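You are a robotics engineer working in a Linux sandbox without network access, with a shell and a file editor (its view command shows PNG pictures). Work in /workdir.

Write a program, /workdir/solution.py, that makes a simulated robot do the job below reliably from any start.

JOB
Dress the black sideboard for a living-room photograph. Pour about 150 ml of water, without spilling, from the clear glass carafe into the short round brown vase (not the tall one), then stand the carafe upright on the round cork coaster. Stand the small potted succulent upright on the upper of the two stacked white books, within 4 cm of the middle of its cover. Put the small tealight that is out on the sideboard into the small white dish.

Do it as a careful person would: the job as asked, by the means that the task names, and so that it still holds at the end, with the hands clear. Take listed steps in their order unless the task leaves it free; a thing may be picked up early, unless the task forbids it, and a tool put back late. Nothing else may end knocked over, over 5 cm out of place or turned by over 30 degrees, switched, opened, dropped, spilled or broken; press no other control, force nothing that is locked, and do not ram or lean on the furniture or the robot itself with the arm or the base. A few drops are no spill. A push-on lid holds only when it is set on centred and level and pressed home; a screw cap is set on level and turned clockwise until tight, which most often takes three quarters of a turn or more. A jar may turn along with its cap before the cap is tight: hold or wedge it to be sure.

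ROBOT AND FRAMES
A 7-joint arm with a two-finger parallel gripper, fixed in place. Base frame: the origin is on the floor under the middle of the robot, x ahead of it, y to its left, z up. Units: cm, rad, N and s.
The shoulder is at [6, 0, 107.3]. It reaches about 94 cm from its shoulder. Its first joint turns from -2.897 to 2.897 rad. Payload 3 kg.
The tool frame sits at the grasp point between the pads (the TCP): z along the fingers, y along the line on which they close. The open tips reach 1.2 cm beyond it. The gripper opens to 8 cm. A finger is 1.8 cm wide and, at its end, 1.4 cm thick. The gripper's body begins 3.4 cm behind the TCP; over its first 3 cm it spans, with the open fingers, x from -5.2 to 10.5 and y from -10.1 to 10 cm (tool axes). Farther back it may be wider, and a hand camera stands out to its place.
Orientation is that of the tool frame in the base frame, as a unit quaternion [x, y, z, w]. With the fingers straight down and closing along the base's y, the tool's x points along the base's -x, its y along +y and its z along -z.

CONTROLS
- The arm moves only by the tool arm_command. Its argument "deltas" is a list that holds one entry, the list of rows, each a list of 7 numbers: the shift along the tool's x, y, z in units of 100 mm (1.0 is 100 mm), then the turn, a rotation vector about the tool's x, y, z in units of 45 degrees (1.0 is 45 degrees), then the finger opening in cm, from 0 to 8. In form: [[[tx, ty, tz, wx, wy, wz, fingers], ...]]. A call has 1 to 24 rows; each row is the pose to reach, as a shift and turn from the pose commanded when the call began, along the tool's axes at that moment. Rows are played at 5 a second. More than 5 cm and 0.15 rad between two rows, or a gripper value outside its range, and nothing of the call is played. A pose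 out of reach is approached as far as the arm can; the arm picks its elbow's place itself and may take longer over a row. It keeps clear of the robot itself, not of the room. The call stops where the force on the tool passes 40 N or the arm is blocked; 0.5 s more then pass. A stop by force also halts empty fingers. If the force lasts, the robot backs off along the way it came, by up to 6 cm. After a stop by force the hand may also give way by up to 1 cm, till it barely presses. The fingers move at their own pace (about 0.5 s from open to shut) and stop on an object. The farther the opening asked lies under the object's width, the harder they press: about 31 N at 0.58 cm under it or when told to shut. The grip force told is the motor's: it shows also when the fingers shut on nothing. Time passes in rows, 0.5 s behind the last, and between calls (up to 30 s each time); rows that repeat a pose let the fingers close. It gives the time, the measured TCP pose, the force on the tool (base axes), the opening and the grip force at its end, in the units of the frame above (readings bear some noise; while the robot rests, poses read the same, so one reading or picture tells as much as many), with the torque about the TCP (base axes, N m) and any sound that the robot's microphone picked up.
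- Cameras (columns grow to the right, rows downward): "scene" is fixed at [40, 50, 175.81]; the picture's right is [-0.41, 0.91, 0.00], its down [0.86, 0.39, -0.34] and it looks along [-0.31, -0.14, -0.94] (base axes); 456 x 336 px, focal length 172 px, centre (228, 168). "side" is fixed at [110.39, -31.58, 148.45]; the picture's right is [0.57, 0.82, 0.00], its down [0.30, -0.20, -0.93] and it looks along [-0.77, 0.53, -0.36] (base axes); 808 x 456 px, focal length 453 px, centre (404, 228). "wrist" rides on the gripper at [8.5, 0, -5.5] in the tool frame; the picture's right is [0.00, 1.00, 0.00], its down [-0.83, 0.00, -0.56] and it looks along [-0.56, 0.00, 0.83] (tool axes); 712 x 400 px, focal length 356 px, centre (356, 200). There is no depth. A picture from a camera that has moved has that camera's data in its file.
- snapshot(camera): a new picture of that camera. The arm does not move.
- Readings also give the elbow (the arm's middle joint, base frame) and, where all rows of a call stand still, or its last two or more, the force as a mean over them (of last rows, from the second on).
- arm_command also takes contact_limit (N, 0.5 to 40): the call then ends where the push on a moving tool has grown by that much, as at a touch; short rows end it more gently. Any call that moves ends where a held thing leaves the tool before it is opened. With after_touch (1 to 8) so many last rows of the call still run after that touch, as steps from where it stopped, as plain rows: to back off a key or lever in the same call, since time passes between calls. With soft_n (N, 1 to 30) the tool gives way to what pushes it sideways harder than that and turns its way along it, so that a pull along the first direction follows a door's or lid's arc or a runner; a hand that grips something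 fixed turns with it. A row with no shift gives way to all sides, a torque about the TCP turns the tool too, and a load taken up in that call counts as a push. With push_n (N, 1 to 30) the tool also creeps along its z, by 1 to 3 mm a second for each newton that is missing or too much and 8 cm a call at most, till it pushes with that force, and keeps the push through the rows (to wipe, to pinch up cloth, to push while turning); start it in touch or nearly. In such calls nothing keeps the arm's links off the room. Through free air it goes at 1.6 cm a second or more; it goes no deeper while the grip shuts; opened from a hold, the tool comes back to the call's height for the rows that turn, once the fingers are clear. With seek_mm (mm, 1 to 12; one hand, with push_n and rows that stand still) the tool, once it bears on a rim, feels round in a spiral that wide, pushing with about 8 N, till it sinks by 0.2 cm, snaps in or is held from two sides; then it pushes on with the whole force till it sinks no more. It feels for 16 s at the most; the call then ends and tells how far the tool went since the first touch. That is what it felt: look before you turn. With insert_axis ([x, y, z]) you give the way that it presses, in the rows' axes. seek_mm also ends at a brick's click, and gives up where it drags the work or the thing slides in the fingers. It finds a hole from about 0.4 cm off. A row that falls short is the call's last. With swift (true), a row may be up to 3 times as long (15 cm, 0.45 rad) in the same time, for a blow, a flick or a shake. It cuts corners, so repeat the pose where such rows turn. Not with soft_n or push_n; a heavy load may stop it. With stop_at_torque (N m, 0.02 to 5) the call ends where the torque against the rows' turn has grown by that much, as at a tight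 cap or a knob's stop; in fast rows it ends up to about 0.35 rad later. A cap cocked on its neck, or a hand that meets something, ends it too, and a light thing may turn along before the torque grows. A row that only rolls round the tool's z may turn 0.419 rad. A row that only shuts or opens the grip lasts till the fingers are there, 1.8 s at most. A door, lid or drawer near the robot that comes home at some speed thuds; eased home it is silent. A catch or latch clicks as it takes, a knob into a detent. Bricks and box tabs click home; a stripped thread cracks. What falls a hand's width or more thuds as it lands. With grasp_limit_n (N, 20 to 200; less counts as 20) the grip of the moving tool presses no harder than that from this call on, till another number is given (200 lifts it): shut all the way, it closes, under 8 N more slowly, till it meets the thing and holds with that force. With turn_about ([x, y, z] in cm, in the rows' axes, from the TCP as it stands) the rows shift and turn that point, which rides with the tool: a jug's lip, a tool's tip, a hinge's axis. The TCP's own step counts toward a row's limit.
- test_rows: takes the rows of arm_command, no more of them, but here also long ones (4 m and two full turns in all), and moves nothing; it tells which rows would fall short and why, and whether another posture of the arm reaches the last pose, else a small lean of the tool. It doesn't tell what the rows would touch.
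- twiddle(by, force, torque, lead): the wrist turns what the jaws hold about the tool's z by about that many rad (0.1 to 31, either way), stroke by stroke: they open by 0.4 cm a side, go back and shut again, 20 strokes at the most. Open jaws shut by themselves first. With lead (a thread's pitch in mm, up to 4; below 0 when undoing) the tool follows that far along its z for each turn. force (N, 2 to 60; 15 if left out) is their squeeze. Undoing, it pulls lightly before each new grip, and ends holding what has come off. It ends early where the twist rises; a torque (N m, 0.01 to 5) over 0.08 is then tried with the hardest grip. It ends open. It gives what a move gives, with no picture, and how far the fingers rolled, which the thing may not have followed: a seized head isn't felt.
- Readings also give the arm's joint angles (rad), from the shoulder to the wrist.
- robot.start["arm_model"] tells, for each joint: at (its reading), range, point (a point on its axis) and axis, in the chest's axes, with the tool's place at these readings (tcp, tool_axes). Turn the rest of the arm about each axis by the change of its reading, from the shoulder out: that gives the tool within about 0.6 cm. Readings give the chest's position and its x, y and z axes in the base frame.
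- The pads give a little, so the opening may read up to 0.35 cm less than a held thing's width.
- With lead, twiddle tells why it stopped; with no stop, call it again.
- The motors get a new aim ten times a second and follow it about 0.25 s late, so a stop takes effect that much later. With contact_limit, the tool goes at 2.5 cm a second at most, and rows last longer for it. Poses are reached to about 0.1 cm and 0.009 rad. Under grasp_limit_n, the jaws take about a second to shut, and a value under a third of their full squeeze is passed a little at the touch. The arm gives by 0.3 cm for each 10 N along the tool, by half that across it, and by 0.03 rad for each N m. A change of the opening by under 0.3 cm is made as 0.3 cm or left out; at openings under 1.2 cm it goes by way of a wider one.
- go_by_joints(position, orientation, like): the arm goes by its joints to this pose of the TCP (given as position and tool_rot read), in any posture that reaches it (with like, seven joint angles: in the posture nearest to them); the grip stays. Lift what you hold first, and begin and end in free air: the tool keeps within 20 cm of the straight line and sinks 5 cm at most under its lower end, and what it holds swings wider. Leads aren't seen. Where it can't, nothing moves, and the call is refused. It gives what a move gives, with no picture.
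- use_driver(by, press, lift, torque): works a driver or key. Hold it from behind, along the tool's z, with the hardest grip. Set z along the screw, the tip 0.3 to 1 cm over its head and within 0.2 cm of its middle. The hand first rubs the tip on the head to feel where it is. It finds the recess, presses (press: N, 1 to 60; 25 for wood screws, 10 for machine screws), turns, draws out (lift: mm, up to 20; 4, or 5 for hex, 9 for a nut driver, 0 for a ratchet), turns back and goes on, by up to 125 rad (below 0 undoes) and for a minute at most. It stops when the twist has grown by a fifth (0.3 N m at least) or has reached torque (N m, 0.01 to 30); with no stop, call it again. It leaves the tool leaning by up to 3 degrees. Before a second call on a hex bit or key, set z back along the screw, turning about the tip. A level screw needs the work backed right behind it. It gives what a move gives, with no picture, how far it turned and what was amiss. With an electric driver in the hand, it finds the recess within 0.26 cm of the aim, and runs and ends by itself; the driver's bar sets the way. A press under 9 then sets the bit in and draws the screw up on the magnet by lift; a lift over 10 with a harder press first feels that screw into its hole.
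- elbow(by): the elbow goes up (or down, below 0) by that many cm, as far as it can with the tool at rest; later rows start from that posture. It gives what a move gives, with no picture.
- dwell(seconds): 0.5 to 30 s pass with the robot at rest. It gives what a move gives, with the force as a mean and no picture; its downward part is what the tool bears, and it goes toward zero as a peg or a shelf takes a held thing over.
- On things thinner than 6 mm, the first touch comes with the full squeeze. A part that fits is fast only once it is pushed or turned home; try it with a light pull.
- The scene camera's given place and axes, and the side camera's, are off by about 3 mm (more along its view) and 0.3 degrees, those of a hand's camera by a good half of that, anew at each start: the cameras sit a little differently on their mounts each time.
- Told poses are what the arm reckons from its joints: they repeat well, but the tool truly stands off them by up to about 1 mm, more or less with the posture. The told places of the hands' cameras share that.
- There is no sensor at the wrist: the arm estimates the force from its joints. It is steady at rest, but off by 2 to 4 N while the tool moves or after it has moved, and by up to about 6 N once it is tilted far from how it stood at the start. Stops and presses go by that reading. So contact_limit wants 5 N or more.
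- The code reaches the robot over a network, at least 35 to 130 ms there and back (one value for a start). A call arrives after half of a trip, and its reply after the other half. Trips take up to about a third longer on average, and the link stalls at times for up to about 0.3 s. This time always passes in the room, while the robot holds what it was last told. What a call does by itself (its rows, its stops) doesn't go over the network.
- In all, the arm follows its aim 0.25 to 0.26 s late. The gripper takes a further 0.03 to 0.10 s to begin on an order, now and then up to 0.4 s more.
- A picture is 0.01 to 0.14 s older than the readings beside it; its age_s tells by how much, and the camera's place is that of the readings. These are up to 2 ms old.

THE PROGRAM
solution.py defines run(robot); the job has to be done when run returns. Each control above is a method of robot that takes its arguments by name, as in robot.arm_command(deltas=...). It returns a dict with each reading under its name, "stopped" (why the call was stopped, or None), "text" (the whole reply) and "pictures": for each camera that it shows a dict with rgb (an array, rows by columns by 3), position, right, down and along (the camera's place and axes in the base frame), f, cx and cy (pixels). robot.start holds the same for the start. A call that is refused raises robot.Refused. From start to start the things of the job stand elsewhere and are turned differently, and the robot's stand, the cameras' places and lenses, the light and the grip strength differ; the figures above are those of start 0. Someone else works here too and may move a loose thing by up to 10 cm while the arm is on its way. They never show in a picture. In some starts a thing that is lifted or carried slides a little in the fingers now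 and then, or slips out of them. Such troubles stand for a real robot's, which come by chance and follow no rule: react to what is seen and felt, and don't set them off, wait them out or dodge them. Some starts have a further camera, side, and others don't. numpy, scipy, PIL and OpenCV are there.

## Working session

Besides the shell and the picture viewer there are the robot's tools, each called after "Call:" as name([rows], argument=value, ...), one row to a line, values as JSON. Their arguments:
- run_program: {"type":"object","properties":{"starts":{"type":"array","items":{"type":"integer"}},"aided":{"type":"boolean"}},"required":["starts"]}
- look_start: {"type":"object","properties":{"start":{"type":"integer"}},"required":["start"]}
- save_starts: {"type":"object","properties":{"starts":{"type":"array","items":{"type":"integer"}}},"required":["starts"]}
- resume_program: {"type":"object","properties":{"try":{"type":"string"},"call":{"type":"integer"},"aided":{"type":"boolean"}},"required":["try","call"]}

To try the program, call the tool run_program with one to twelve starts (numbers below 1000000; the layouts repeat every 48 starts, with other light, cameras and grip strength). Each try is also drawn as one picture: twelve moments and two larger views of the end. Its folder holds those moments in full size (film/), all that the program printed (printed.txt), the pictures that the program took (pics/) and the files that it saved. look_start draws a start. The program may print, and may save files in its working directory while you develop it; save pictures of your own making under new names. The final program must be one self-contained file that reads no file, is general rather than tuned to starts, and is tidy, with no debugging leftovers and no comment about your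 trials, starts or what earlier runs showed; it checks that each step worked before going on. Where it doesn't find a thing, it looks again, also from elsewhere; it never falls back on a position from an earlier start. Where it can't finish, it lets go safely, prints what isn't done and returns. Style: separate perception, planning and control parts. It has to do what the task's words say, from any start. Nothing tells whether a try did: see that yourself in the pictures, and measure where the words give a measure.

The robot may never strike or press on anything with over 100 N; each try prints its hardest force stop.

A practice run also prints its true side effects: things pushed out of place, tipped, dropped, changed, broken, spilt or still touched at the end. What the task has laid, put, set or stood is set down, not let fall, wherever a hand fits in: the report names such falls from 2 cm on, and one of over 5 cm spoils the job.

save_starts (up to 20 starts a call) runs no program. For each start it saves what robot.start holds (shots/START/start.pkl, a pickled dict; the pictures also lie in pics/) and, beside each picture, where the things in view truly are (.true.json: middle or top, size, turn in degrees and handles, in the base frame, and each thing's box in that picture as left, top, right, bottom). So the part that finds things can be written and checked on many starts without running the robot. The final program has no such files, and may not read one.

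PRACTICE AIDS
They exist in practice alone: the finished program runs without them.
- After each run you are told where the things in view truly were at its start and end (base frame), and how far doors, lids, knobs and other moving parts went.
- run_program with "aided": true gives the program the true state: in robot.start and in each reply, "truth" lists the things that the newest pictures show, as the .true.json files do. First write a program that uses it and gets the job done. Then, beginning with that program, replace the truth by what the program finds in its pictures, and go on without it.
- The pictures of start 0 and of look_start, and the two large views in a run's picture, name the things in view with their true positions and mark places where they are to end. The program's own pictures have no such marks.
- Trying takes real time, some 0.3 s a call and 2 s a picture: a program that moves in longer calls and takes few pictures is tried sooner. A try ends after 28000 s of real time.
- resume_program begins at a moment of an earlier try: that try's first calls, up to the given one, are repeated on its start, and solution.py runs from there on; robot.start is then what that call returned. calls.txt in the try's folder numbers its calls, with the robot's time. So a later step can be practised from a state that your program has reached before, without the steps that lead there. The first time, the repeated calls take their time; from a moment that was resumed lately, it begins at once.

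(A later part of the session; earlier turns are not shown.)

```bash
cd /workdir && cat src/a_head.py && cat build.sh && cat dev/hooks.py
```

```text
"""Dress the sideboard: water the round vase, then place the carafe, the succulent and the tealight.

The file has four parts: geometry and known shapes, perception (pictures to places),
planning (places to collision-free paths) and control (paths to robot calls, with checks).
Units are cm, rad, N and s, in the robot's base frame unless said otherwise.
"""
from contextlib import suppress
from dataclasses import dataclass, field, replace
from functools import cached_property

import cv2
import numpy as np
from scipy.ndimage import map_coordinates
from scipy.spatial.transform import Rotation, Slerp

# ======================================================================================
# Geometry and known shapes
# ======================================================================================

UP = np.array([0.0, 0.0, 1.0])
TOP = 98.2                              # height of the sideboard's top
BOARD_HALF = np.array([76.5, 20.8])     # half its length and depth
OPEN = 8.0                              # widest finger opening
CAMERA_AT = np.array([8.57, 0.0, -5.4])  # wrist camera, in the tool frame
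CAMERA_TILT = np.radians(34.2)


def unit(v):
    v = np.asarray(v, float)
    return v / np.linalg.norm(v, axis=-1, keepdims=True)


def heading(angle):
    return np.stack([np.cos(angle), np.sin(angle), np.zeros(np.shape(angle))], -1)


def bearing(v):
    return np.arctan2(v[1], v[0])


def wrap(angle, period=2 * np.pi):
    return (angle + period / 2) % period - period / 2


def turn(rotvec):
    return Rotation.from_rotvec(rotvec).as_matrix()


def rotvec_of(matrix):
    return Rotation.from_matrix(matrix).as_rotvec()


def tool_frame(yaw, pitch, roll=0.0):
    """Fingers along `yaw` and pitched down by `pitch`; at roll 0 the camera is on top."""
    z = heading(yaw) * np.cos(pitch) - UP * np.sin(pitch)
    x = heading(yaw) * np.sin(pitch) + UP * np.cos(pitch)
    return np.column_stack([x, np.cross(z, x), z]) @ turn(UP * roll)


def ring(radius, z, n=48):
    return radius * heading(np.linspace(0, 2 * np.pi, n, endpoint=False)) + z * UP


def rectangle(half_x, half_y, z, per_side=1):
    corners = np.array([[half_x, half_y, z], [-half_x, half_y, z], [-half_x, -half_y, z], [half_x, -half_y, z]])
    return np.vstack([np.linspace(a, b, per_side, endpoint=False) for a, b in zip(corners, np.roll(corners, -1, 0))])


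def grid(half_x, half_y, step):
    nx, ny = int(half_x / step + 1e-6), int(half_y / step + 1e-6)
    x, y = np.meshgrid(np.arange(-nx, nx + 1) * step, np.arange(-ny, ny + 1) * step)
    return np.column_stack([x.ravel(), y.ravel(), np.zeros(x.size)])


@dataclass(frozen=True, eq=False)
class Shape:
    """A kind of thing, with its origin in the middle of its foot."""
    loops: list          # level cross-sections, from the foot up
    colour: str          # key of COLOURS
    inside: np.ndarray   # points that show that colour
    outside: np.ndarray  # points close by that should not
    profile: np.ndarray = None  # (height, radius) pairs of a round thing
    boxes: tuple = ()    # parts of a square thing: middle x and y, half length, half depth, top, bottom
    rim: bool = True     # whether the top loop shows as an edge
    brim: tuple = ()     # radius and height of a ring whose near side shows as an edge
    panels: tuple = ()   # sharp outlines on the front, which stand in for a soft silhouette
    seat: float = 0.0    # height at which another thing stands on it
    edges_needed: tuple = (0.42, 0.3)  # least edge score of a sighting where the colour is missing, and where it agrees

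    @property
    def height(self):
        return max(box[4] for box in self.boxes) if self.boxes else self.profile[-1, 0]

    @property
    def radius(self):
        return self.boxes[0][3] if self.boxes else self.profile[:, 1].max()

    @property
    def reach(self):
        return np.hypot(*self.boxes[0][2:4]) if self.boxes else self.radius


def round_shape(profile, colour, inside, outside, **details):
    def spots(rings):
        return np.vstack([ring(r, z, 12) for z, r in rings])
    return Shape([ring(r, z) for z, r in profile], colour, spots(inside), spots(outside),
                 profile=np.array(profile, float), **details)


def square_shape(half_x, half_y, z0, z1, colour, **details):
    inside = np.vstack([rectangle(half_x - d, half_y - d, z1, 6) for d in (1.2, 3.0)])
    return Shape([rectangle(half_x, half_y, z) for z in (z0, z1)], colour, inside,
                 rectangle(half_x + 2.5, half_y + 2.5, z1, 6), **details)


def panel(x0, x1, y, z0, z1):
    return np.array([[x0, y, z0], [x1, y, z0], [x1, y, z1], [x0, y, z1]])


SHAPES = {
    "radio": square_shape(12.8, 4.0, 0.8, 15.3, "cream",
                          boxes=((0, 0, 13, 4.3, 15.8), (0, 1, 10, 2, 19.2), (7.7, -5, 3.8, 0.9, 6.7, 3.9)),
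                          panels=(panel(-11.1, 2.0, -4.3, 2.8, 13.6), panel(4.2, 10.7, -4.3, 10.0, 12.9))),
    "books": square_shape(11.0, 8.6, 3.0, 6.0, "white", seat=6.0,
                          boxes=((0, 0, 11.2, 8.8, 6.0), (0, 0, 12.7, 9.8, 3.0))),
    "succulent": round_shape([(0, 3.2), (0.6, 3.55), (3, 4.0), (5.3, 4.2), (6.5, 4.1), (8.2, 3.1), (10.5, 1.2)],
                             "leaf", [(8.0, 2.6), (9.0, 1.3)], [(8.0, 5.5)], rim=False, brim=(3.9, 6.6),
                             edges_needed=(0.45, 0.26)),
    "vase": round_shape([(0, 6.2), (1.3, 7.2), (2.5, 7.8), (8.4, 7.85), (10, 7.4), (14.3, 4), (15.7, 3.5), (17.1, 3.8)],
                        "brown", [(4, 6.5), (8, 6.5), (7, 3), (13, 3.5)], [(6, 11)], edges_needed=(0.3, 0.3)),
    "tall vase": round_shape([(0, 4.3), (2.5, 6.0), (13, 6.0), (15, 5.5), (21.3, 2.7), (24, 2.85)],
                             "dark brown", [(3, 4.5), (8, 4.5), (13, 4.5), (20, 2)], [(6, 9)]),
    "carafe": round_shape([(0.6, 5.4), (8.2, 5.5), (19.6, 3.3), (22, 3.5), (25.2, 4.05)],
                          "glass", [(2, 4.2), (5, 4.5), (10, 4), (16, 2.8)], [(1, 8)], edges_needed=(0.3, 0.3)),
    "dish": round_shape([(0, 3.2), (2.4, 5.5)], "white", [(2.3, 4.6), (2, 2.5)], [(2.0, 7.2)], seat=0.8),
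    "coaster": round_shape([(0, 5.0), (0.6, 5.0)], "cork", [(0.6, 4.1), (0.6, 2)], [(0.6, 6.3)], seat=0.6),
    "tealight": round_shape([(1.3, 1.9), (1.6, 1.9)], "white", [(1.5, 1.1)], [(1.5, 3.2)]),
}
GOES_ON = {"carafe": "coaster", "succulent": "books", "tealight": "dish"}


@dataclass(frozen=True, eq=False)
class Thing:
    name: str
    foot: np.ndarray
    yaw: float = 0.0
    quality: float = 0.0

    @property
    def shape(self):
        return SHAPES[self.name]

    @property
    def seat(self):
        return self.foot + self.shape.seat * UP

    def place(self, points):
        return points @ turn(UP * self.yaw).T + self.foot

    @property
    def loops(self):
        return [self.place(loop) for loop in self.shape.loops]

    def distance(self, points):
        """Signed distance from points to the thing's surface."""
        local = points - self.foot
        if self.shape.boxes:
            local = local @ turn(UP * self.yaw)
            return np.min([box_distance(local - [x, y, 0], *size) for x, y, *size in self.shape.boxes], axis=0)
        r, z = np.hypot(local[..., 0], local[..., 1]), local[..., 2]
        profile = self.shape.profile
        outline = np.vstack([profile, [profile[-1, 0], 0]])
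        nearest = np.full(r.shape, np.inf)
        for (z0, r0), (dz, dr) in zip(outline, np.diff(outline, axis=0)):
            s = np.clip(((z - z0) * dz + (r - r0) * dr) / (dz * dz + dr * dr), 0, 1)
            nearest = np.minimum(nearest, (z - z0 - s * dz) ** 2 + (r - r0 - s * dr) ** 2)
        within = r < np.interp(z, profile[:, 0], profile[:, 1], right=0)
        return np.sqrt(nearest) * np.where(within, -1, 1)


def box_distance(local, half_x, half_y, top, bottom=-np.inf):
    """Signed distance to an upright box."""
    x, y, z = np.moveaxis(local, -1, 0)
    excess = np.stack([np.abs(x) - half_x, np.abs(y) - half_y, np.maximum(z - top, bottom - z)], -1)
    return np.linalg.norm(np.maximum(excess, 0), axis=-1) + np.minimum(excess.max(-1), 0)


@dataclass(frozen=True, eq=False)
class Board:
    """The sideboard's top: local x runs along it, local y towards the wall behind it."""
    middle: np.ndarray
    yaw: float

    def place(self, points):
        return points @ turn(UP * self.yaw).T + self.middle

    def local(self, points):
        return (points - self.middle) @ turn(UP * self.yaw)

    def holds(self, points, margin=0.0):
        return (np.abs(self.local(points)[..., :2]) < BOARD_HALF - margin).all(-1)
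#!/bin/bash
# build.sh final | dry | wet [trust]
cd /workdir
cat src/*.py > solution.py
if [ "$1" != final ]; then
  cat dev/hooks.py >> solution.py
  echo "_DRY, _TRUST = $([ "$1" = dry ] && echo True || echo False), $([ "$2" = trust ] && echo True || echo False)" >> solution.py
fi
python3 -c "import solution" && wc -l solution.py


# ---------------- development hooks
import pickle as _pk, time as _tm
np.set_printoptions(precision=2, suppress=True, linewidth=200)
_N = {'books': 'travel guide', 'vase': 'round vase', 'dish': 'trinket dish'}
_LOG, _T, _SUM = [], {}, []
def _truth(r):
    t = r.get('truth')
    if t:
        for x in (t['things'] if isinstance(t, dict) else t):
            old = _T.get(x['name'])
            if old and 'centre' in x and np.linalg.norm(np.subtract(old['centre'], x['centre'])) > 0.25 and not (_D.arm.grip and _D.arm.grip.name == x['name']):
                _say(f"TRUE {x['name']} {old['centre']}->{x['centre']}", x['name'] not in _HELD)
                _HELD.discard(x['name'])
            _T[x['name']] = x
    if _D.arm.grip: _HELD.add(_D.arm.grip.name)
_HELD = set()
def _say(s, keep=True):
    print(f'{_D.arm.time:.0f}s', s)
    if keep: _SUM.append(f'{_D.arm.time:.0f}s {s}')
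def _wrap(cls, name):
    def deco(f):
        old = getattr(cls, name)
        setattr(cls, name, lambda self, *a, **k: f(old, self, *a, **k))
    return deco
@_wrap(Arm, 'read')
def _(old, self, r):
    old(self, r)
    print('   t', r['time_s'], self.pose[0], 'F', r.get('mean force', r['force']), 'w', r['width'], r['grip_force'], 'q', self.joints, (r.get('stopped') or '')[:70])
    if np.linalg.norm(r['force']) > (16 if self.grip and self.grip.name == 'carafe' else 9): _say(f"FORCE {r['force']} {_PH[-1]}")
@_wrap(Scene, 'view')
def _(old, self, camera, **k):
    rb = self.arm.robot
    class R:
        Refused = rb.Refused
        def snapshot(_, camera):
            r = rb.snapshot(camera=camera); _truth(r); return r
    self.arm.robot = R()
    try: v = old(self, camera, **k)
    finally: self.arm.robot = rb
    a = self.arm
    _LOG.append(dict(cam=camera, t=a.time, pose=a.pose, q=a.joints, w=a.width, phase=_PH[-1], grip=a.grip and (a.grip.name, a.grip.point, a.grip.frame), truth=dict(_T),
                     things={n: (t.foot, t.yaw) for n, t in self.things.items()}, board=self.board and (self.board.middle, self.board.yaw)))
    print('   pic', len(_LOG), camera)
    return v
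@_wrap(Scene, 'record')
def _(old, self, name, thing, views):
    t = old(self, name, thing, views); tr = _T.get(_N.get(name, name))
    if t: print('  seen', t.name, t.foot, f'{np.degrees(t.yaw):.0f} q{t.quality:.2f}', 'err', tr and t.foot[:2] - tr['centre'][:2])
    if not t or (tr and np.linalg.norm(t.foot[:2] - tr['centre'][:2]) > 1.1): _say(f'saw {name} #{len(_LOG)} ' + ('NONE' if not t else f"q{t.quality:.2f} e{t.foot[:2] - tr['centre'][:2]}"))
    return t
@_wrap(Arm, 'go')
def _(old, self, q):
    t = self.time; ok = old(self, q)
    if not ok: _say('go refused' if t == self.time else 'go off'); print(q)
    return ok
_PH = ['']
def _phase(n):
    @_wrap(Dresser, n)
    def _(old, self, *a, **k):
        _say('> ' + n, False); _PH.append(n)
        try:
            r = old(self, *a, **k)
        except Setback as e:
            if not hasattr(e, 'said'): _say(f'! {n}: {e}'); e.said = 1
            raise
        finally: _PH.pop()
        if n == 'take': _say(f'took w{self.arm.width}')
        if n == 'measure_out': _say(f'poured {self.poured:.0f}')
        if n == 'look_past_load' and self.arm.grip.name == 'carafe':
            g = self.arm.grip; print('  grip', g.point, np.degrees(rotvec_of(tool_frame(0, 0).T @ g.frame)))
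        return r
for _n in 'survey look_at take carry pour measure_out put release seek look_past_load close_on set_aside stand_back'.split(): _phase(_n)
@_wrap(PourGauge, 'weighed')
def _(old, self, t, f):
    old(self, t, f); print(f'  W {t:.2f} {f} tilt {np.degrees(abs(_D.arm.key[4])):.2f} now {self.poured():.0f} end {self.poured(1000):.0f}')
@_wrap(PourGauge, 'tilted')
def _(old, self, t, d):
    old(self, t, d); print(f'  T {t:.2f} {d:.2f}')
_run = run
def run(robot):
    global _D
    init = Dresser.__init__
    def keep(self, robot):
        global _D
        _D = self; init(self, robot)
    Dresser.__init__ = keep
    if _DRY:
        def dry(self, key_for, check):
            self.arm.follow(self.arm.grip, key_for(READY_TILT), SLOW); check(); self.poured = WATER
        Dresser.measure_out = dry
    adv, cnt = Dresser.advance, [0]
    def lim(self, e):
        cnt[0] += 1; assert cnt[0] < 30, 'LOOP'; adv(self, e)
    Dresser.advance = lim
    try: _run(robot)
    finally:
        _pk.dump(_LOG, open('log.pkl', 'wb'))
        print(' ' * 2500, '; '.join(_SUM), f'END {_D.arm.time:.0f}s')
```

```bash
cd /workdir && cat src/b_perc.py
```

```text
# ======================================================================================
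# Perception
# ======================================================================================

# Shades of each colour: ranges of log brightness, log red/green and log green/blue, relative to the sideboard's top.
COLOURS = {
    "white": [((1.05, 2.6), (-0.15, -0.01), (-0.02, 0.17))],
    "cream": [((0.95, 2.2), (-0.09, 0.02), (0.21, 0.40))],
    "leaf": [((-0.5, 1.3), (-0.60, -0.24), (0.12, 0.40))],
    "cork": [((0.55, 1.5), (0.11, 0.30), (0.34, 0.70))],
    "brown": [((-0.1, 0.8), (0.01, 0.16), (0.20, 0.60))],
    "dark brown": [((-1.3, -0.15), (0.09, 0.45), (0.0, 0.55)), ((-0.2, 0.35), (-0.025, 0.12), (0.10, 0.20))],
    "glass": [((0.45, 0.95), (-0.10, 0.00), (0.04, 0.15))],
}
COLOUR_SOFTNESS = (0.15, 0.03, 0.035)
# The left finger in the wrist picture, fully open: its outline and the border of its dark pad.
FINGER_OUTLINE = np.array([(30, 400), (112, 340), (148, 289), (222, 291), (230, 335), (214, 400)], float)
PAD_BORDERS = (((171.0, 302.0), (146.0, 348.0)), ((151.0, 353.0), (169.5, 388.0)))
PAD_DEPTH = 8.5
RIM = np.array([ring(3.97, 0.05), ring(4.1, -0.05)])  # inner and outer edge of the carafe's mouth
# The succulent's outer leaves: degrees from a narrow side of the rosette, and length.
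OUTER_LEAVES = ((6, 4.15), (58, 4.5), (91, 3.95), (143, 4.35), (195, 4.7), (228, 4.05), (280, 4.45), (313, 3.85))


class View:
    """One picture with its camera."""

    def __init__(self, picture, shift=np.zeros(3), opening=None):
        self.rgb = np.asarray(picture["rgb"])
        self.axes = np.array([picture["right"], picture["down"], picture["along"]], float)
        self.eye = np.asarray(picture["position"], float) + shift @ self.axes
        self.f = picture["f"]
        self.centre = np.array([picture["cx"], picture["cy"]], float) - 0.5
        self.on_wrist = opening is not None
        self.free = np.ones(self.rgb.shape[:2], np.uint8)
        self.reference = np.log(np.array([50.5, 45.8, 48.8], np.float32))
        if self.on_wrist:
            left = FINGER_OUTLINE + [(OPEN - opening) / 2 * self.f / PAD_DEPTH, 0]
            for outline in (left, left * [-1, 1] + [2 * self.centre[0], 0]):
                cv2.fillPoly(self.free, [np.int32(outline - shift[:2] * self.f / PAD_DEPTH)], 0)

    def project(self, points):
        local = (points - self.eye) @ self.axes.T
        depth = local[..., 2]
        pixels = self.centre + self.f * local[..., :2] / np.maximum(depth, 0.5)[..., None]
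        return pixels, depth

    def cover(self, points):
        """Leave out the part of the picture that a convex body hides."""
        pixels, depth = self.project(points)
        if (depth > 0.5).sum() > 2:
            cv2.fillConvexPoly(self.free, cv2.convexHull(np.int32(pixels[depth > 0.5])), 0)

    def cover_balls(self, centres, radii):
        for pixel, depth, radius in zip(*self.project(centres), radii):
            if depth > radius:
                stretch = np.hypot(1, np.linalg.norm(pixel - self.centre) / self.f)
                cv2.circle(self.free, np.int32(pixel).tolist(), int(stretch * self.f * radius / depth), 0, -1)

    def lookup(self, points, hidden_from=None):
        """Row, column and visibility of points; `hidden_from` is a depth map of what stands in the way."""
        pixels, depth = self.project(points)
        height, width = self.free.shape
        col, row = np.moveaxis(np.rint(pixels).astype(int), -1, 0)
        seen = (depth > 1) & (col > 1) & (col < width - 2) & (row > 1) & (row < height - 2)
        col, row = col.clip(0, width - 1), row.clip(0, height - 1)
        seen &= self.free[row, col] > 0
        if hidden_from is not None:
            seen &= depth < hidden_from[row, col]
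        return row, col, seen

    def depth_map(self, things):
        depths = np.full(self.free.shape, np.inf, np.float32)
        slabs = []
        for thing in things:
            loops = thing.loops
            for lower, upper in zip(loops, loops[1:]):
                pixels, depth = self.project(np.vstack([lower, upper]))
                if depth.min() > 1:
                    slabs.append((np.percentile(depth, 25), cv2.convexHull(np.int32(pixels))))
        for depth, hull in sorted(slabs, key=lambda slab: -slab[0]):
            cv2.fillConvexPoly(depths, hull, float(depth))
        return cv2.erode(depths, np.ones((3, 3), np.uint8))

    @cached_property
    def log(self):
        return np.log(cv2.GaussianBlur(self.rgb.astype(np.float32), (0, 0), 0.8) + 6)

    def balance(self, board):
        """Take the sideboard's top as the reference for brightness and colour cast."""
        row, col, seen = self.lookup(board.place(grid(*(BOARD_HALF - 1.5), 0.7)))
        samples = self.log[row[seen], col[seen]]
        if len(samples) > 100:
            level = samples.mean(1)
            bare = level < np.percentile(level, 15) + 0.45
            if np.median(level[bare]) < np.log(100):
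                self.reference = np.median(samples[bare], 0)

    def membership(self, colour):
        """From 0 to 1: how well each pixel matches some shade of a colour."""
        red, green, blue = cv2.split(self.log - self.reference)
        features = ((red + green + blue) / 3, red - green, green - blue)
        return np.max([np.prod([np.clip(1 + np.minimum(value - low, high - value) / soft, 0, 1)
                                for value, (low, high), soft in zip(features, shade, COLOUR_SOFTNESS)], 0)
                       for shade in COLOURS[colour]], 0)

    @cached_property
    def gradient_products(self):
        image = cv2.GaussianBlur(np.sqrt(self.rgb.astype(np.float32) + 6), (0, 0), 0.9)
        gx, gy = (cv2.Sobel(image, -1, *order, scale=1 / 8) for order in ((1, 0), (0, 1)))
        return [product.mean(2) for product in (gx * gx, gx * gy, gy * gy)]

    def edge_strength(self, pixels, normals, half_at=0.15):
        """From 0 to 1: how clearly edges run through the pixels, across the given normals."""
        at = [pixels[..., 1], pixels[..., 0]]
        xx, xy, yy = (map_coordinates(product, at, order=1, mode="nearest") for product in self.gradient_products)
        nx, ny = normals[..., 0], normals[..., 1]
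        across = np.maximum(xx * nx * nx + 2 * xy * nx * ny + yy * ny * ny, 0)
        contrast = np.maximum(np.sqrt(across) - 1.5 * np.sqrt(np.maximum(xx + yy - across, 0)), 0)
        return contrast / (contrast + half_at)

    def edge_field(self, blur):
        """The edges as complex numbers: their clearness, at twice the angle that they run at."""
        xx, xy, yy = self.gradient_products
        scale = xx + yy + 0.15 * np.sqrt(xx + yy) + 1e-9
        return cv2.GaussianBlur(np.dstack([yy - xx, -2 * xy]) / scale[..., None], (0, 0), blur) @ [1, 1j]

    def trace(self, polygon, spacing=0.7):
        """Points along a closed polygon, with their normals in the picture."""
        closed = np.vstack([polygon, polygon[:1]])
        run = np.r_[0, np.cumsum(np.linalg.norm(np.diff(closed, axis=0), axis=1))]
        at = np.linspace(0, run[-1], max(32, int(run[-1] / spacing)), endpoint=False) + 0.1
        points, ahead = (np.column_stack([np.interp(s, run, c) for c in closed.T]) for s in (at, at + 0.02))
        tangents = unit(self.project(ahead)[0] - self.project(points)[0] + 1e-9)
        return points, tangents[:, ::-1] * [1, -1]

    def outline(self, thing):
        """The same along the edges that a thing shows to this camera."""
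        if thing.shape.panels:
            parts = [self.trace(thing.place(corners)) for corners in thing.shape.panels]
            return tuple(np.vstack(part) for part in zip(*parts))
        loops, rim = thing.loops, thing.shape.rim
        hulls = []
        for lower, upper in zip(loops, loops[1:]):
            corners = np.vstack([lower, upper])
            pixels = np.float32(self.project(corners)[0])
            order = cv2.convexHull(pixels, returnPoints=False)[:, 0]
            hulls.append((corners[order], pixels[order]))
        parts = [self.trace(loops[-1])] if rim else []
        if thing.shape.brim:
            points, normals = self.trace(thing.place(ring(*thing.shape.brim)), 0.4)
            near = (points - thing.foot)[:, :2] @ unit((self.eye - thing.foot)[:2]) > 1
            parts.append((points[near], normals[near]))
        for corners, own in hulls:
            points, normals = self.trace(corners)
            beside = self.project(points)[0] + 0.3 * normals
            keep = points[:, 2] < loops[-1][0, 2] - 0.01 if rim else np.ones(len(points), bool)
            for _, other in hulls:
                if other is not own:
                    keep &= [cv2.pointPolygonTest(other, pixel, False) < 0 for pixel in beside.tolist()]
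            parts.append((points[keep], normals[keep]))
        return tuple(np.vstack(part) for part in zip(*parts))


def wrist_camera_shift(picture):
    """How far the wrist camera sits off its told place (right, down, along), judged by the open fingers."""
    grey = cv2.GaussianBlur(np.asarray(picture["rgb"], np.float32).mean(2), (0, 0), 1.0)
    offsets = grid(26, 26, 0.5)[:, :2]
    found = []
    for image in (grey, grey[:, ::-1]):
        score = np.ones(len(offsets))
        for start, end in PAD_BORDERS:
            x, y = np.moveaxis(np.linspace(start, end, 20) - 0.5 + offsets[:, None], -1, 0)
            light, dark = (map_coordinates(image, [y, x + d], order=1) for d in (-1.5, 1.5))
            score *= np.maximum((light - dark).mean(1), 0)
        if score.max() < 50:
            return np.zeros(3)
        found.append(offsets[score.argmax()])
    (left_u, left_v), (right_u, right_v) = found
    spread = picture["cx"] - np.mean(PAD_BORDERS, axis=(0, 1))[0]
    return -PAD_DEPTH / 2 * np.array([(left_u - right_u) / picture["f"], (left_v + right_v) / picture["f"],
                                      (left_u + right_u) / spread])


def find_board(views):
    """Fit the dark top of the sideboard, whose back and ends stand out against wall and floor."""
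    reach = 170
    cells = grid(reach, reach, 1.0) + TOP * UP
    total, count = np.zeros(len(cells)), np.zeros(len(cells))
    for view in views:
        level = view.log.mean(2)
        row, col, seen = view.lookup(cells)
        darkness = np.clip((np.percentile(level, 85) - level[row, col] - 0.85) / 0.25, -1, 1)
        total += seen * darkness
        count += seen
    dark = (total / (count + 0.3)).reshape(2 * reach + 1, -1)
    border = rectangle(*BOARD_HALF, 0, 30)
    border = border[border[:, 1] > 1 - BOARD_HALF[1]]
    outward = np.sign(border) * (np.abs(border) > np.r_[BOARD_HALF - 0.01, 1])
    area = grid(*(BOARD_HALF - 2), 6.0)

    def darkness_at(points, shifts, yaw):
        x, y, _ = np.moveaxis((points + shifts[:, None]) @ turn(UP * yaw).T, -1, 0)
        return map_coordinates(dark, [y + reach, x + reach], order=1).mean(1)

    def best(yaws, shifts_for, band):
        results = []
        for yaw in yaws:
            shifts = shifts_for(yaw)
            score = (darkness_at(area, shifts, yaw) + darkness_at(border - band * outward, shifts, yaw)
                     - darkness_at(border + band * outward, shifts, yaw))
            results.append((score.max(), yaw, turn(UP * yaw) @ shifts[score.argmax()]))
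        return max(results, key=lambda result: result[0])

    score, yaw, middle = best(np.radians(np.arange(-180, 180, 4)), lambda _: grid(60, 27, 3.0) + [0, 60, 0], 4.0)
    for span, step, band in ((4, 1.0, 2.0), (1, 0.25, 0.8)):
        score, yaw, middle = best(yaw + np.radians(np.arange(-span, span + step, step)),
                                  lambda a: grid(1.5 * span, span, step) + middle @ turn(UP * a), band)
    return sharpen_board(Board(middle + TOP * UP, yaw), views) if score > 0.7 else None


def sharpen_board(board, views):
    """Move the sideboard's back and ends onto the edges that the wrist camera shows."""
    shifts, fits = grid(3.0, 3.0, 0.25), []
    for yaw in board.yaw + np.radians(np.arange(-1.6, 1.7, 0.2)):
        turned = replace(board, yaw=yaw)
        score = -np.linalg.norm(shifts, axis=1) - 50 * abs(yaw - board.yaw)
        for view in (view for view in views if view.on_wrist):
            points, normals = view.trace(turned.place(rectangle(*BOARD_HALF, 0)), 1.5)
            moved, behind_front = points + shifts[:, None], turned.local(points)[:, 1] > 1 - BOARD_HALF[1]
            strength = view.edge_strength(view.project(moved)[0], normals, half_at=1.0)
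            score += (strength * view.lookup(moved)[2] * behind_front).sum(1)
        fits.append((score.max(), replace(turned, middle=board.middle + shifts[score.argmax()])))
    return max(fits, key=lambda fit: fit[0])[1]


class Finder:
    """Looks for one kind of thing in some views: by colour first, then by its outline."""

    def __init__(self, name, views, others):
        self.name, self.shape, self.views = name, SHAPES[name], views
        self.others = [thing for thing in others if thing.name != name]
        self.hidden = [view.depth_map([t for t in self.others if t.shape.height > 4]) for view in views]
        self.colour = [view.membership(self.shape.colour) for view in views]

    def colour_score(self, feet, yaw):
        means = []
        for spots in (self.shape.inside, self.shape.outside):
            points = feet[:, None] + spots @ turn(UP * yaw).T
            total, count = 0.0, 0.15
            for view, colour, hidden in zip(self.views, self.colour, self.hidden):
                row, col, seen = view.lookup(points, hidden)
                total = total + (colour[row, col] * seen).mean(1)
                count = count + seen.mean(1)
            means.append(total / count)
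        return means[0] - 0.8 * means[1]

    def edge_score(self, thing, shifts, wrist_only):
        total, count = np.zeros(len(shifts)), 0.15
        for view, hidden in zip(self.views, self.hidden):
            if (view.on_wrist or not wrist_only) and view.lookup(np.vstack(thing.loops))[2].any():
                points, normals = view.outline(thing)
                moved = points + shifts[:, None]
                seen = view.lookup(moved, hidden)[2]
                total += (view.edge_strength(view.project(moved)[0], normals) * seen).mean(1)
                count = count + seen.mean(1)
        return total / count

    def visibility(self, thing):
        """The share of the thing, and of its outline, that the best view shows."""
        spots, shares = thing.place(self.shape.inside), [0.0]
        for view, hidden in zip(self.views, self.hidden):
            share = view.lookup(spots, hidden)[2].mean()
            if share:
                shares.append(min(share, view.lookup(view.outline(thing)[0], hidden)[2].mean()))
        return max(shares)

    def colouring(self, fit):
        return self.colour_score(fit.foot[None], fit.yaw)[0]

    def merit(self, fit):
        return fit.quality + 0.5 * self.colouring(fit)

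    def convincing(self, fit):
        return fit.quality > self.shape.edges_needed[int(self.colouring(fit) > 0.1)]

    def refine(self, thing, span, step, wrist_only=False):
        shifts = grid(span, span, step)
        turns = np.linspace(-0.05, 0.05, 7) * span if self.shape.boxes else [0.0]
        fits = []
        for change in turns:
            turned = replace(thing, yaw=thing.yaw + change)
            score = self.edge_score(turned, shifts, wrist_only)
            fits.append(replace(turned, foot=thing.foot + shifts[score.argmax()], quality=score.max()))
        return max(fits, key=lambda fit: fit.quality)

    def polish(self, rough):
        fine = self.refine(self.refine(rough, 0.7, 0.14, True), 0.15, 0.03, True)
        return fine if fine.quality > 0.7 * rough.quality else rough

    def search(self, feet, yaws=(0.0,), guesses=()):
        """The best fit with its foot at or near one of `feet` or of some guesses, or None."""
        for other in self.others:
            if other.shape.height > 1.5:
                clear = (other.distance(feet + 2 * UP) > 0.5 * self.shape.radius) | (feet[:, 2] != other.foot[2])
                feet = feet[clear] if clear.any() else feet
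        scores = np.array([self.colour_score(feet, yaw) for yaw in yaws])
        score, best_yaw = scores.max(0), np.asarray(yaws)[scores.argmax(0)]
        floor = max(0.1, 0.5 * score.max())
        span, step = min(3.0, 0.55 * self.shape.radius), 0.4 if self.shape.boxes else min(0.25, self.shape.radius / 20)
        fits = [self.refine(guess, 1.2, min(step, 0.15)) for guess in guesses]
        while len(fits) < 4 and score.max() > floor:
            peak = score.argmax()
            fits.append(self.refine(Thing(self.name, feet[peak], best_yaw[peak]), span, step))
            score[np.linalg.norm(feet - feet[peak], axis=1) < 1.5 * span] = 0
        return next(filter(self.convincing, map(self.polish, sorted(fits, key=self.merit, reverse=True))), None)


def find_anywhere(name, views, board, others):
    shape = SHAPES[name]
    step = 2.0 if shape.boxes else min(1.5, 0.4 * shape.radius)
    feet = board.place(grid(*(BOARD_HALF - 0.5 * shape.radius), step))
    yaws = board.yaw + np.radians(np.arange(-90, 90, 10)) if shape.boxes else (0.0,)
    return Finder(name, views, others).search(feet, yaws)


def seated(name, feet, others):
    """Places for a thing's foot, brought to the height of the sideboard or of the thing's support."""
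    feet = feet * [1, 1, 0] + TOP * UP
    for support in (other for other in others if other.name == GOES_ON.get(name)):
        feet[support.distance(feet + (support.shape.height - 0.1) * UP) < 0, 2] += support.shape.seat
    return feet


def find_near(thing, views, board, others, radius=12):
    """A thing at or around the place where it is thought to be, or None."""
    step = 1.5 if thing.shape.boxes else min(1.0, 0.3 * thing.shape.radius)
    yaws = thing.yaw + np.radians(np.arange(-30, 31, 10)) if thing.shape.boxes else (0.0,)
    feet = thing.foot + grid(radius, radius, step)
    feet = seated(thing.name, np.vstack([thing.foot, feet[board.holds(feet, 0.5 * thing.shape.radius)]]), others)
    return Finder(thing.name, views, others).search(feet, yaws, [replace(thing, foot=feet[0])])


def find_moved(thing, views, board, others):
    """Where a thing is now, if the views show clearly that it has left its place; otherwise None."""
    finder = Finder(thing.name, views, others)
    needed = 0.8
    if finder.visibility(thing) > 0.6:
        stayed = finder.refine(thing, 1.2, 0.2)
        if stayed.quality > 0.6 and finder.merit(stayed) > 0.85:
            return None
        needed = finder.merit(stayed) + 0.2
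    elif thing.name not in ("coaster", "dish"):  # their places are often hidden by what is brought to them
        return None
    new = find_near(thing, views, board, others)
    moved = new and np.linalg.norm(new.foot - thing.foot) > 2 and finder.visibility(new) > 0.4 \
        and new.quality > 0.45 and finder.merit(new) > needed
    return new if moved else None


def mouth_in_view(vase, view):
    """Whether a close picture shows the rim of the vase's mouth where it is expected."""
    points, normals = view.trace(vase.loops[-1], 0.25)
    moved = points + grid(1.0, 1.0, 0.05)[:, None]
    seen = view.lookup(moved)[2]
    return ((view.edge_strength(view.project(moved)[0], normals) * seen).sum(1) / (seen.sum(1) + 8)).max() > 0.33


def align_with_leaves(succulent, views):
    """The succulent with its yaw across a narrow side of the rosette, judged by the outline of its leaves."""
    degrees, radii = np.arange(360), np.arange(3.45, 4.7, 0.08)[:, None]
    pattern = np.max([length - 0.055 * np.abs(wrap(degrees - angle, 360)) for angle, length in OUTER_LEAVES], 0) > radii
    pattern = pattern - pattern.mean(1, keepdims=True)
    points = succulent.foot + radii[..., None] * heading(np.radians(degrees)) + 7.2 * UP
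    score = np.zeros(360)
    for view in views:
        row, col, seen = view.lookup(points)
        red, green, _ = np.moveaxis(view.log[row, col] - view.reference, -1, 0)
        leaf = np.clip((green - red - 0.15) / 0.15, 0, 1)
        leaf = (leaf - (leaf * seen).sum(1, keepdims=True) / (seen.sum(1, keepdims=True) + 1)) * seen
        spectrum = (np.fft.rfft(leaf) * np.fft.rfft(pattern).conj()).sum(0)
        spectrum[:3] = 0
        sight = view.eye - succulent.foot
        score += np.fft.irfft(spectrum) * unit(sight)[2] ** 4 * view.f / np.linalg.norm(sight)
    return replace(succulent, yaw=np.radians(score.argmax()))


def rim_slide(view, position, frame, grip, random):
    """The shift and turn of the carafe's rim, in its own axes, from where a grip at a pose would have it; or None."""
    middle = position + frame @ grip.in_tool(SHAPES["carafe"].height * UP)

    def score(slides, edges):
        flat = slides.reshape(-1, 6)
        points = RIM @ turn(-flat[:, 3:])[:, None] + flat[:, None, None, :3]
        pixels = view.project(middle + points @ (grip.frame @ frame.T))[0] @ [1, 1j]
        tangents = np.roll(pixels, 1, 2) - np.roll(pixels, -1, 2)
        row, col = np.rint(pixels.imag).astype(int), np.rint(pixels.real).astype(int)
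        within, lengths = (row >= 0) & (col >= 0) & (row < edges.shape[0]) & (col < edges.shape[1]), np.abs(tangents)
        along = (edges[row * within, col * within] * tangents.conj() ** 2).real / lengths
        return ((along * within).sum((1, 2)) / (lengths * (0.7 * within + 0.3)).sum((1, 2))).reshape(slides.shape[:-1])

    slides = np.mgrid[-1:1.6:0.25, -0.6:0.7:0.2, -4.25:1.1:0.25, 0:1, -0.12:0.13:0.06, 0:1].reshape(6, -1).T
    slides = np.vstack([np.zeros((8, 6)), slides[np.argsort(-score(slides, view.edge_field(7)))]])
    for chains, blur in ((40, 5), (24, 3), (12, 1.8), (6, 1.0)):
        slides, edges = slides[:chains], view.edge_field(blur)
        for _ in range(4):
            tries = slides + 0.014 * blur * random.normal(0, [1, 0.6, 1, 0.15, 0.25, 0], (480 // chains, chains, 6))
            tries[0] = slides
            scores = score(tries, edges)
            slides = tries[scores.argmax(0), np.arange(chains)][np.argsort(-scores.max(0))]
    return (slides[0, :3], turn(slides[0, 3:])) if scores.max() > 0.28 else None


class PourGauge:
    """Estimates the water poured, by weighting many guesses.

    The arm's force reading has a bias that changes with each move, so it weighs only what runs out while the arm
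    rests. A model of the flow over the lip bridges the moves.
    """
    COUNT = 30000
    PER_DEGREE = 32.0  # ml that the carafe holds less for each degree of tilt
    RATE = 0.35        # the flow over the lip, as a share of the excess per second
    NOISE = 1.4        # of one weighing, in ml
    JUMP = 12.0        # typical size of a jump in the bias while the arm settles, in ml

    def __init__(self, time, degrees, random):
        self.time, self.degrees, self.random = time, degrees, random
        self.excess = random.uniform(-850, 0, self.COUNT)  # ml above what the tilted carafe can hold
        self.per_degree = random.normal(self.PER_DEGREE, 1.5, self.COUNT)
        self.rate = self.RATE * random.lognormal(0, 0.1, self.COUNT)
        self.total, self.bias, self.misfit = np.zeros((3, self.COUNT))
        self.bias_variance, self.force, self.samples = 0.0, np.zeros(3), 0

    def outflow(self, seconds):
        return np.maximum(self.excess, 0) * (1 - np.exp(-self.rate * seconds))

    def advance(self, time):
        out = self.outflow(max(time - self.time, 0))
        self.time, self.total, self.excess = time, self.total + out, self.excess - out

    def weights(self):
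        weights = np.exp(self.misfit.min() - self.misfit)
        return weights / weights.sum()

    def weighed(self, time, newtons):
        """Take in a force reading; the first one after a move only fixes the bias."""
        self.advance(time)
        force = np.asarray(newtons) / 0.00981
        if self.samples:
            self.correct(force[2] - self.total - self.bias, np.linalg.norm((force - self.force)[:2]))
        else:
            self.bias, self.bias_variance = force[2] - self.total, self.NOISE ** 2
        self.force, self.samples = force, self.samples + 1

    def correct(self, surprise, sideways):
        """Either the bias has stayed or it has jumped, which is likelier soon after a move or with a sideways change."""
        variance = self.bias_variance + self.NOISE ** 2
        odds = (0.05 if self.samples == 1 else 0.01) * (1 + (sideways / 4.5) ** 5)
        stayed = np.exp(-surprise ** 2 / variance / 2) / np.sqrt(2 * np.pi * variance)
        size = max(self.JUMP, sideways)
        jumped = odds * size / np.pi / (size ** 2 + surprise ** 2)
        gain = 1 - stayed / (stayed + jumped) * self.NOISE ** 2 / variance
        self.misfit -= np.log(stayed + jumped)
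        self.bias, self.bias_variance = self.bias + gain * surprise, gain * self.NOISE ** 2

    def tilted(self, time, degrees):
        self.advance(time)
        pick = self.random.choice(self.COUNT, self.COUNT, p=self.weights())
        self.per_degree = self.per_degree[pick] + self.random.normal(0, 0.2, self.COUNT)
        self.rate = self.rate[pick] * self.random.lognormal(0, 0.03, self.COUNT)
        sag = np.minimum(3 * self.random.standard_t(2, self.COUNT), 15)  # the carafe may give in the fingers
        self.excess = self.excess[pick] + (degrees - self.degrees) * self.per_degree + sag
        self.total, self.misfit = self.total[pick], np.zeros(self.COUNT)
        self.degrees, self.samples = degrees, 0

    def poured(self, seconds_ahead=0.0):
        """Millilitres poured by now, or by some time later if the tilt stays."""
        return self.weights() @ (self.total + self.outflow(seconds_ahead))

    def settled(self):
        """Whether the flow has surely died down since the last move."""
        return self.samples > 2 and self.weights() @ (self.excess > 3) < 0.02
```

```bash
cd /workdir && export OMP_NUM_THREADS=1 OPENBLAS_NUM_THREADS=1 && cat rl.py && O=1 python3 rl.py 2 1 018_start110 95 96; grep -n "pic 9[0-9]\|seen\|Setback\|TRUE" runs/018_start110/printed.txt | sed -n '20,70p'
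```

```text
import sys,time
from util import *
exec(''.join(open(f).read() for f in sorted(glob.glob('src/*.py'))))
np.set_printoptions(precision=2,suppress=True,linewidth=220)
N={'books':'travel guide','vase':'round vase','dish':'trinket dish'}
class Run:
    def __init__(s,d):
        s.d=d if '/' in d else sorted(glob.glob(f'runs/*{d}'))[-1]; s.L=pickle.load(open(s.d+'/log.pkl','rb'))
        s.files=[f for f in sorted(glob.glob(s.d+'/pics/*.png')) if '/000_' not in f]
        s.start=int(s.d.split('start')[1]); s.name=s.d[5:]
        s.kin=Kinematics(load(s.start%48 if s.start%48<36 else 0)[0])
        s.w0=pic(s.d+'/pics/000_wrist.png'); s.shift=wrist_camera_shift(s.w0)
    def pic(s,n): return pic(s.files[n-1])
    def scene(s,n):
        e=s.L[n-1];a=Arm.__new__(Arm);a.kinematics=s.kin;a.pose,a.joints,a.width=e['pose'],e['q'],e['w'];a.grip=e['grip'] and Grip(*e['grip'])
        class R:
            def snapshot(_,camera): return {'pictures':{camera:s.pic(n)}}
        a.robot=R();sc=Scene.__new__(Scene);sc.arm=a;sc.camera_shift=s.shift;sc.shifts={'wrist':s.shift,'scene':np.zeros(3),'side':np.zeros(3),**e.get('shifts',{})}
        sc.board=e['board'] and Board(*e['board']);sc.things={k:Thing(k,*v) for k,v in e['things'].items()}
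        return sc
    def view(s,n,**k): return s.scene(n).view(s.L[n-1]['cam'],**k)
    def true(s,n,name):
        t=s.L[n-1]['truth'].get(N.get(name,name)); return t and np.array(t['centre'])
def draw(v,things=(),scale=1,mask=True):
    im=np.ascontiguousarray(v.rgb[...,::-1]).copy()
    if mask: im[v.free==0]=(im[v.free==0]*0.75+[50,0,0]).astype(np.uint8)
    im=cv2.resize(im,None,fx=scale,fy=scale,interpolation=cv2.INTER_CUBIC)
    for t in things:
        if v.lookup(np.vstack(t.loops))[2].any():
            for u in v.project(v.outline(t)[0])[0]:
                if abs(u).max()<5000: cv2.circle(im,np.int32((u+.5)*scale).tolist(),1,(0,0,255),-1)
    return im
if __name__=='__main__':
    ims=[]
    for a in sys.argv[3:]:
        if not a.isdigit(): r=Run(a);continue
        n=int(a);v=r.view(n);im=draw(v,r.scene(n).standing if os.environ.get('O') else (),1 if v.on_wrist or v.f>300 else 400/336,bool(os.environ.get('O')))
        cv2.putText(im,f'{r.start}:{n}',(5,25),0,.8,(0,255,0),2);ims.append(im)
    montage(ims,int(sys.argv[1]),'v/a.jpg',float(sys.argv[2]))
345:247s TRUE succulent [54.9, 42.8, 113.6]->[54.9, 42.6, 109.4]
349:  seen succulent [ 54.86  42.76 104.2 ] 154 q0.44 err [-0.04  0.16]
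357:  seen tealight [ 45.25 -23.48  98.2 ] 0 q0.79 err [0.05 0.02]
361:  seen tealight [ 45.18 -23.51  98.2 ] 0 q0.64 err [-0.02 -0.01]
365:  seen tealight [ 45.25 -23.54  98.2 ] 0 q0.57 err [ 0.05 -0.04]
374:   pic 90 wrist
375:   pic 91 scene
378:   pic 92 wrist
379:   pic 93 scene
380:   pic 94 wrist
391:292s TRUE tealight [72.7, 2.3, 103.8]->[73.3, 2.0, 99.8]
392:   pic 95 wrist
393:   pic 96 scene
394:  seen tealight [71.85 11.41 98.2 ] 0 q0.69 err [-1.45  9.41]
397:Setback: the tealight moved.
400:Setback: there is no free way to the tealight.
403:Setback: there is no free way to the tealight.
406:Setback: there is no free way to the tealight.
409:Setback: there is no free way to the tealight.
412:Setback: there is no free way to the tealight.
415:Setback: there is no free way to the tealight.
418:Setback: there is no free way to the tealight.
421:Setback: there is no free way to the tealight.
424:Setback: there is no free way to the tealight.
427:Setback: there is no free way to the tealight.
430:Setback: there is no free way to the tealight.
433:Setback: there is no free way to the tealight.
436:Setback: there is no free way to the tealight.
439:Setback: there is no free way to the tealight.
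442:Setback: there is no free way to the tealight.
445:Setback: there is no free way to the tealight.
448:Setback: there is no free way to the tealight.
451:Setback: there is no free way to the tealight.
454:Setback: there is no free way to the tealight.
```

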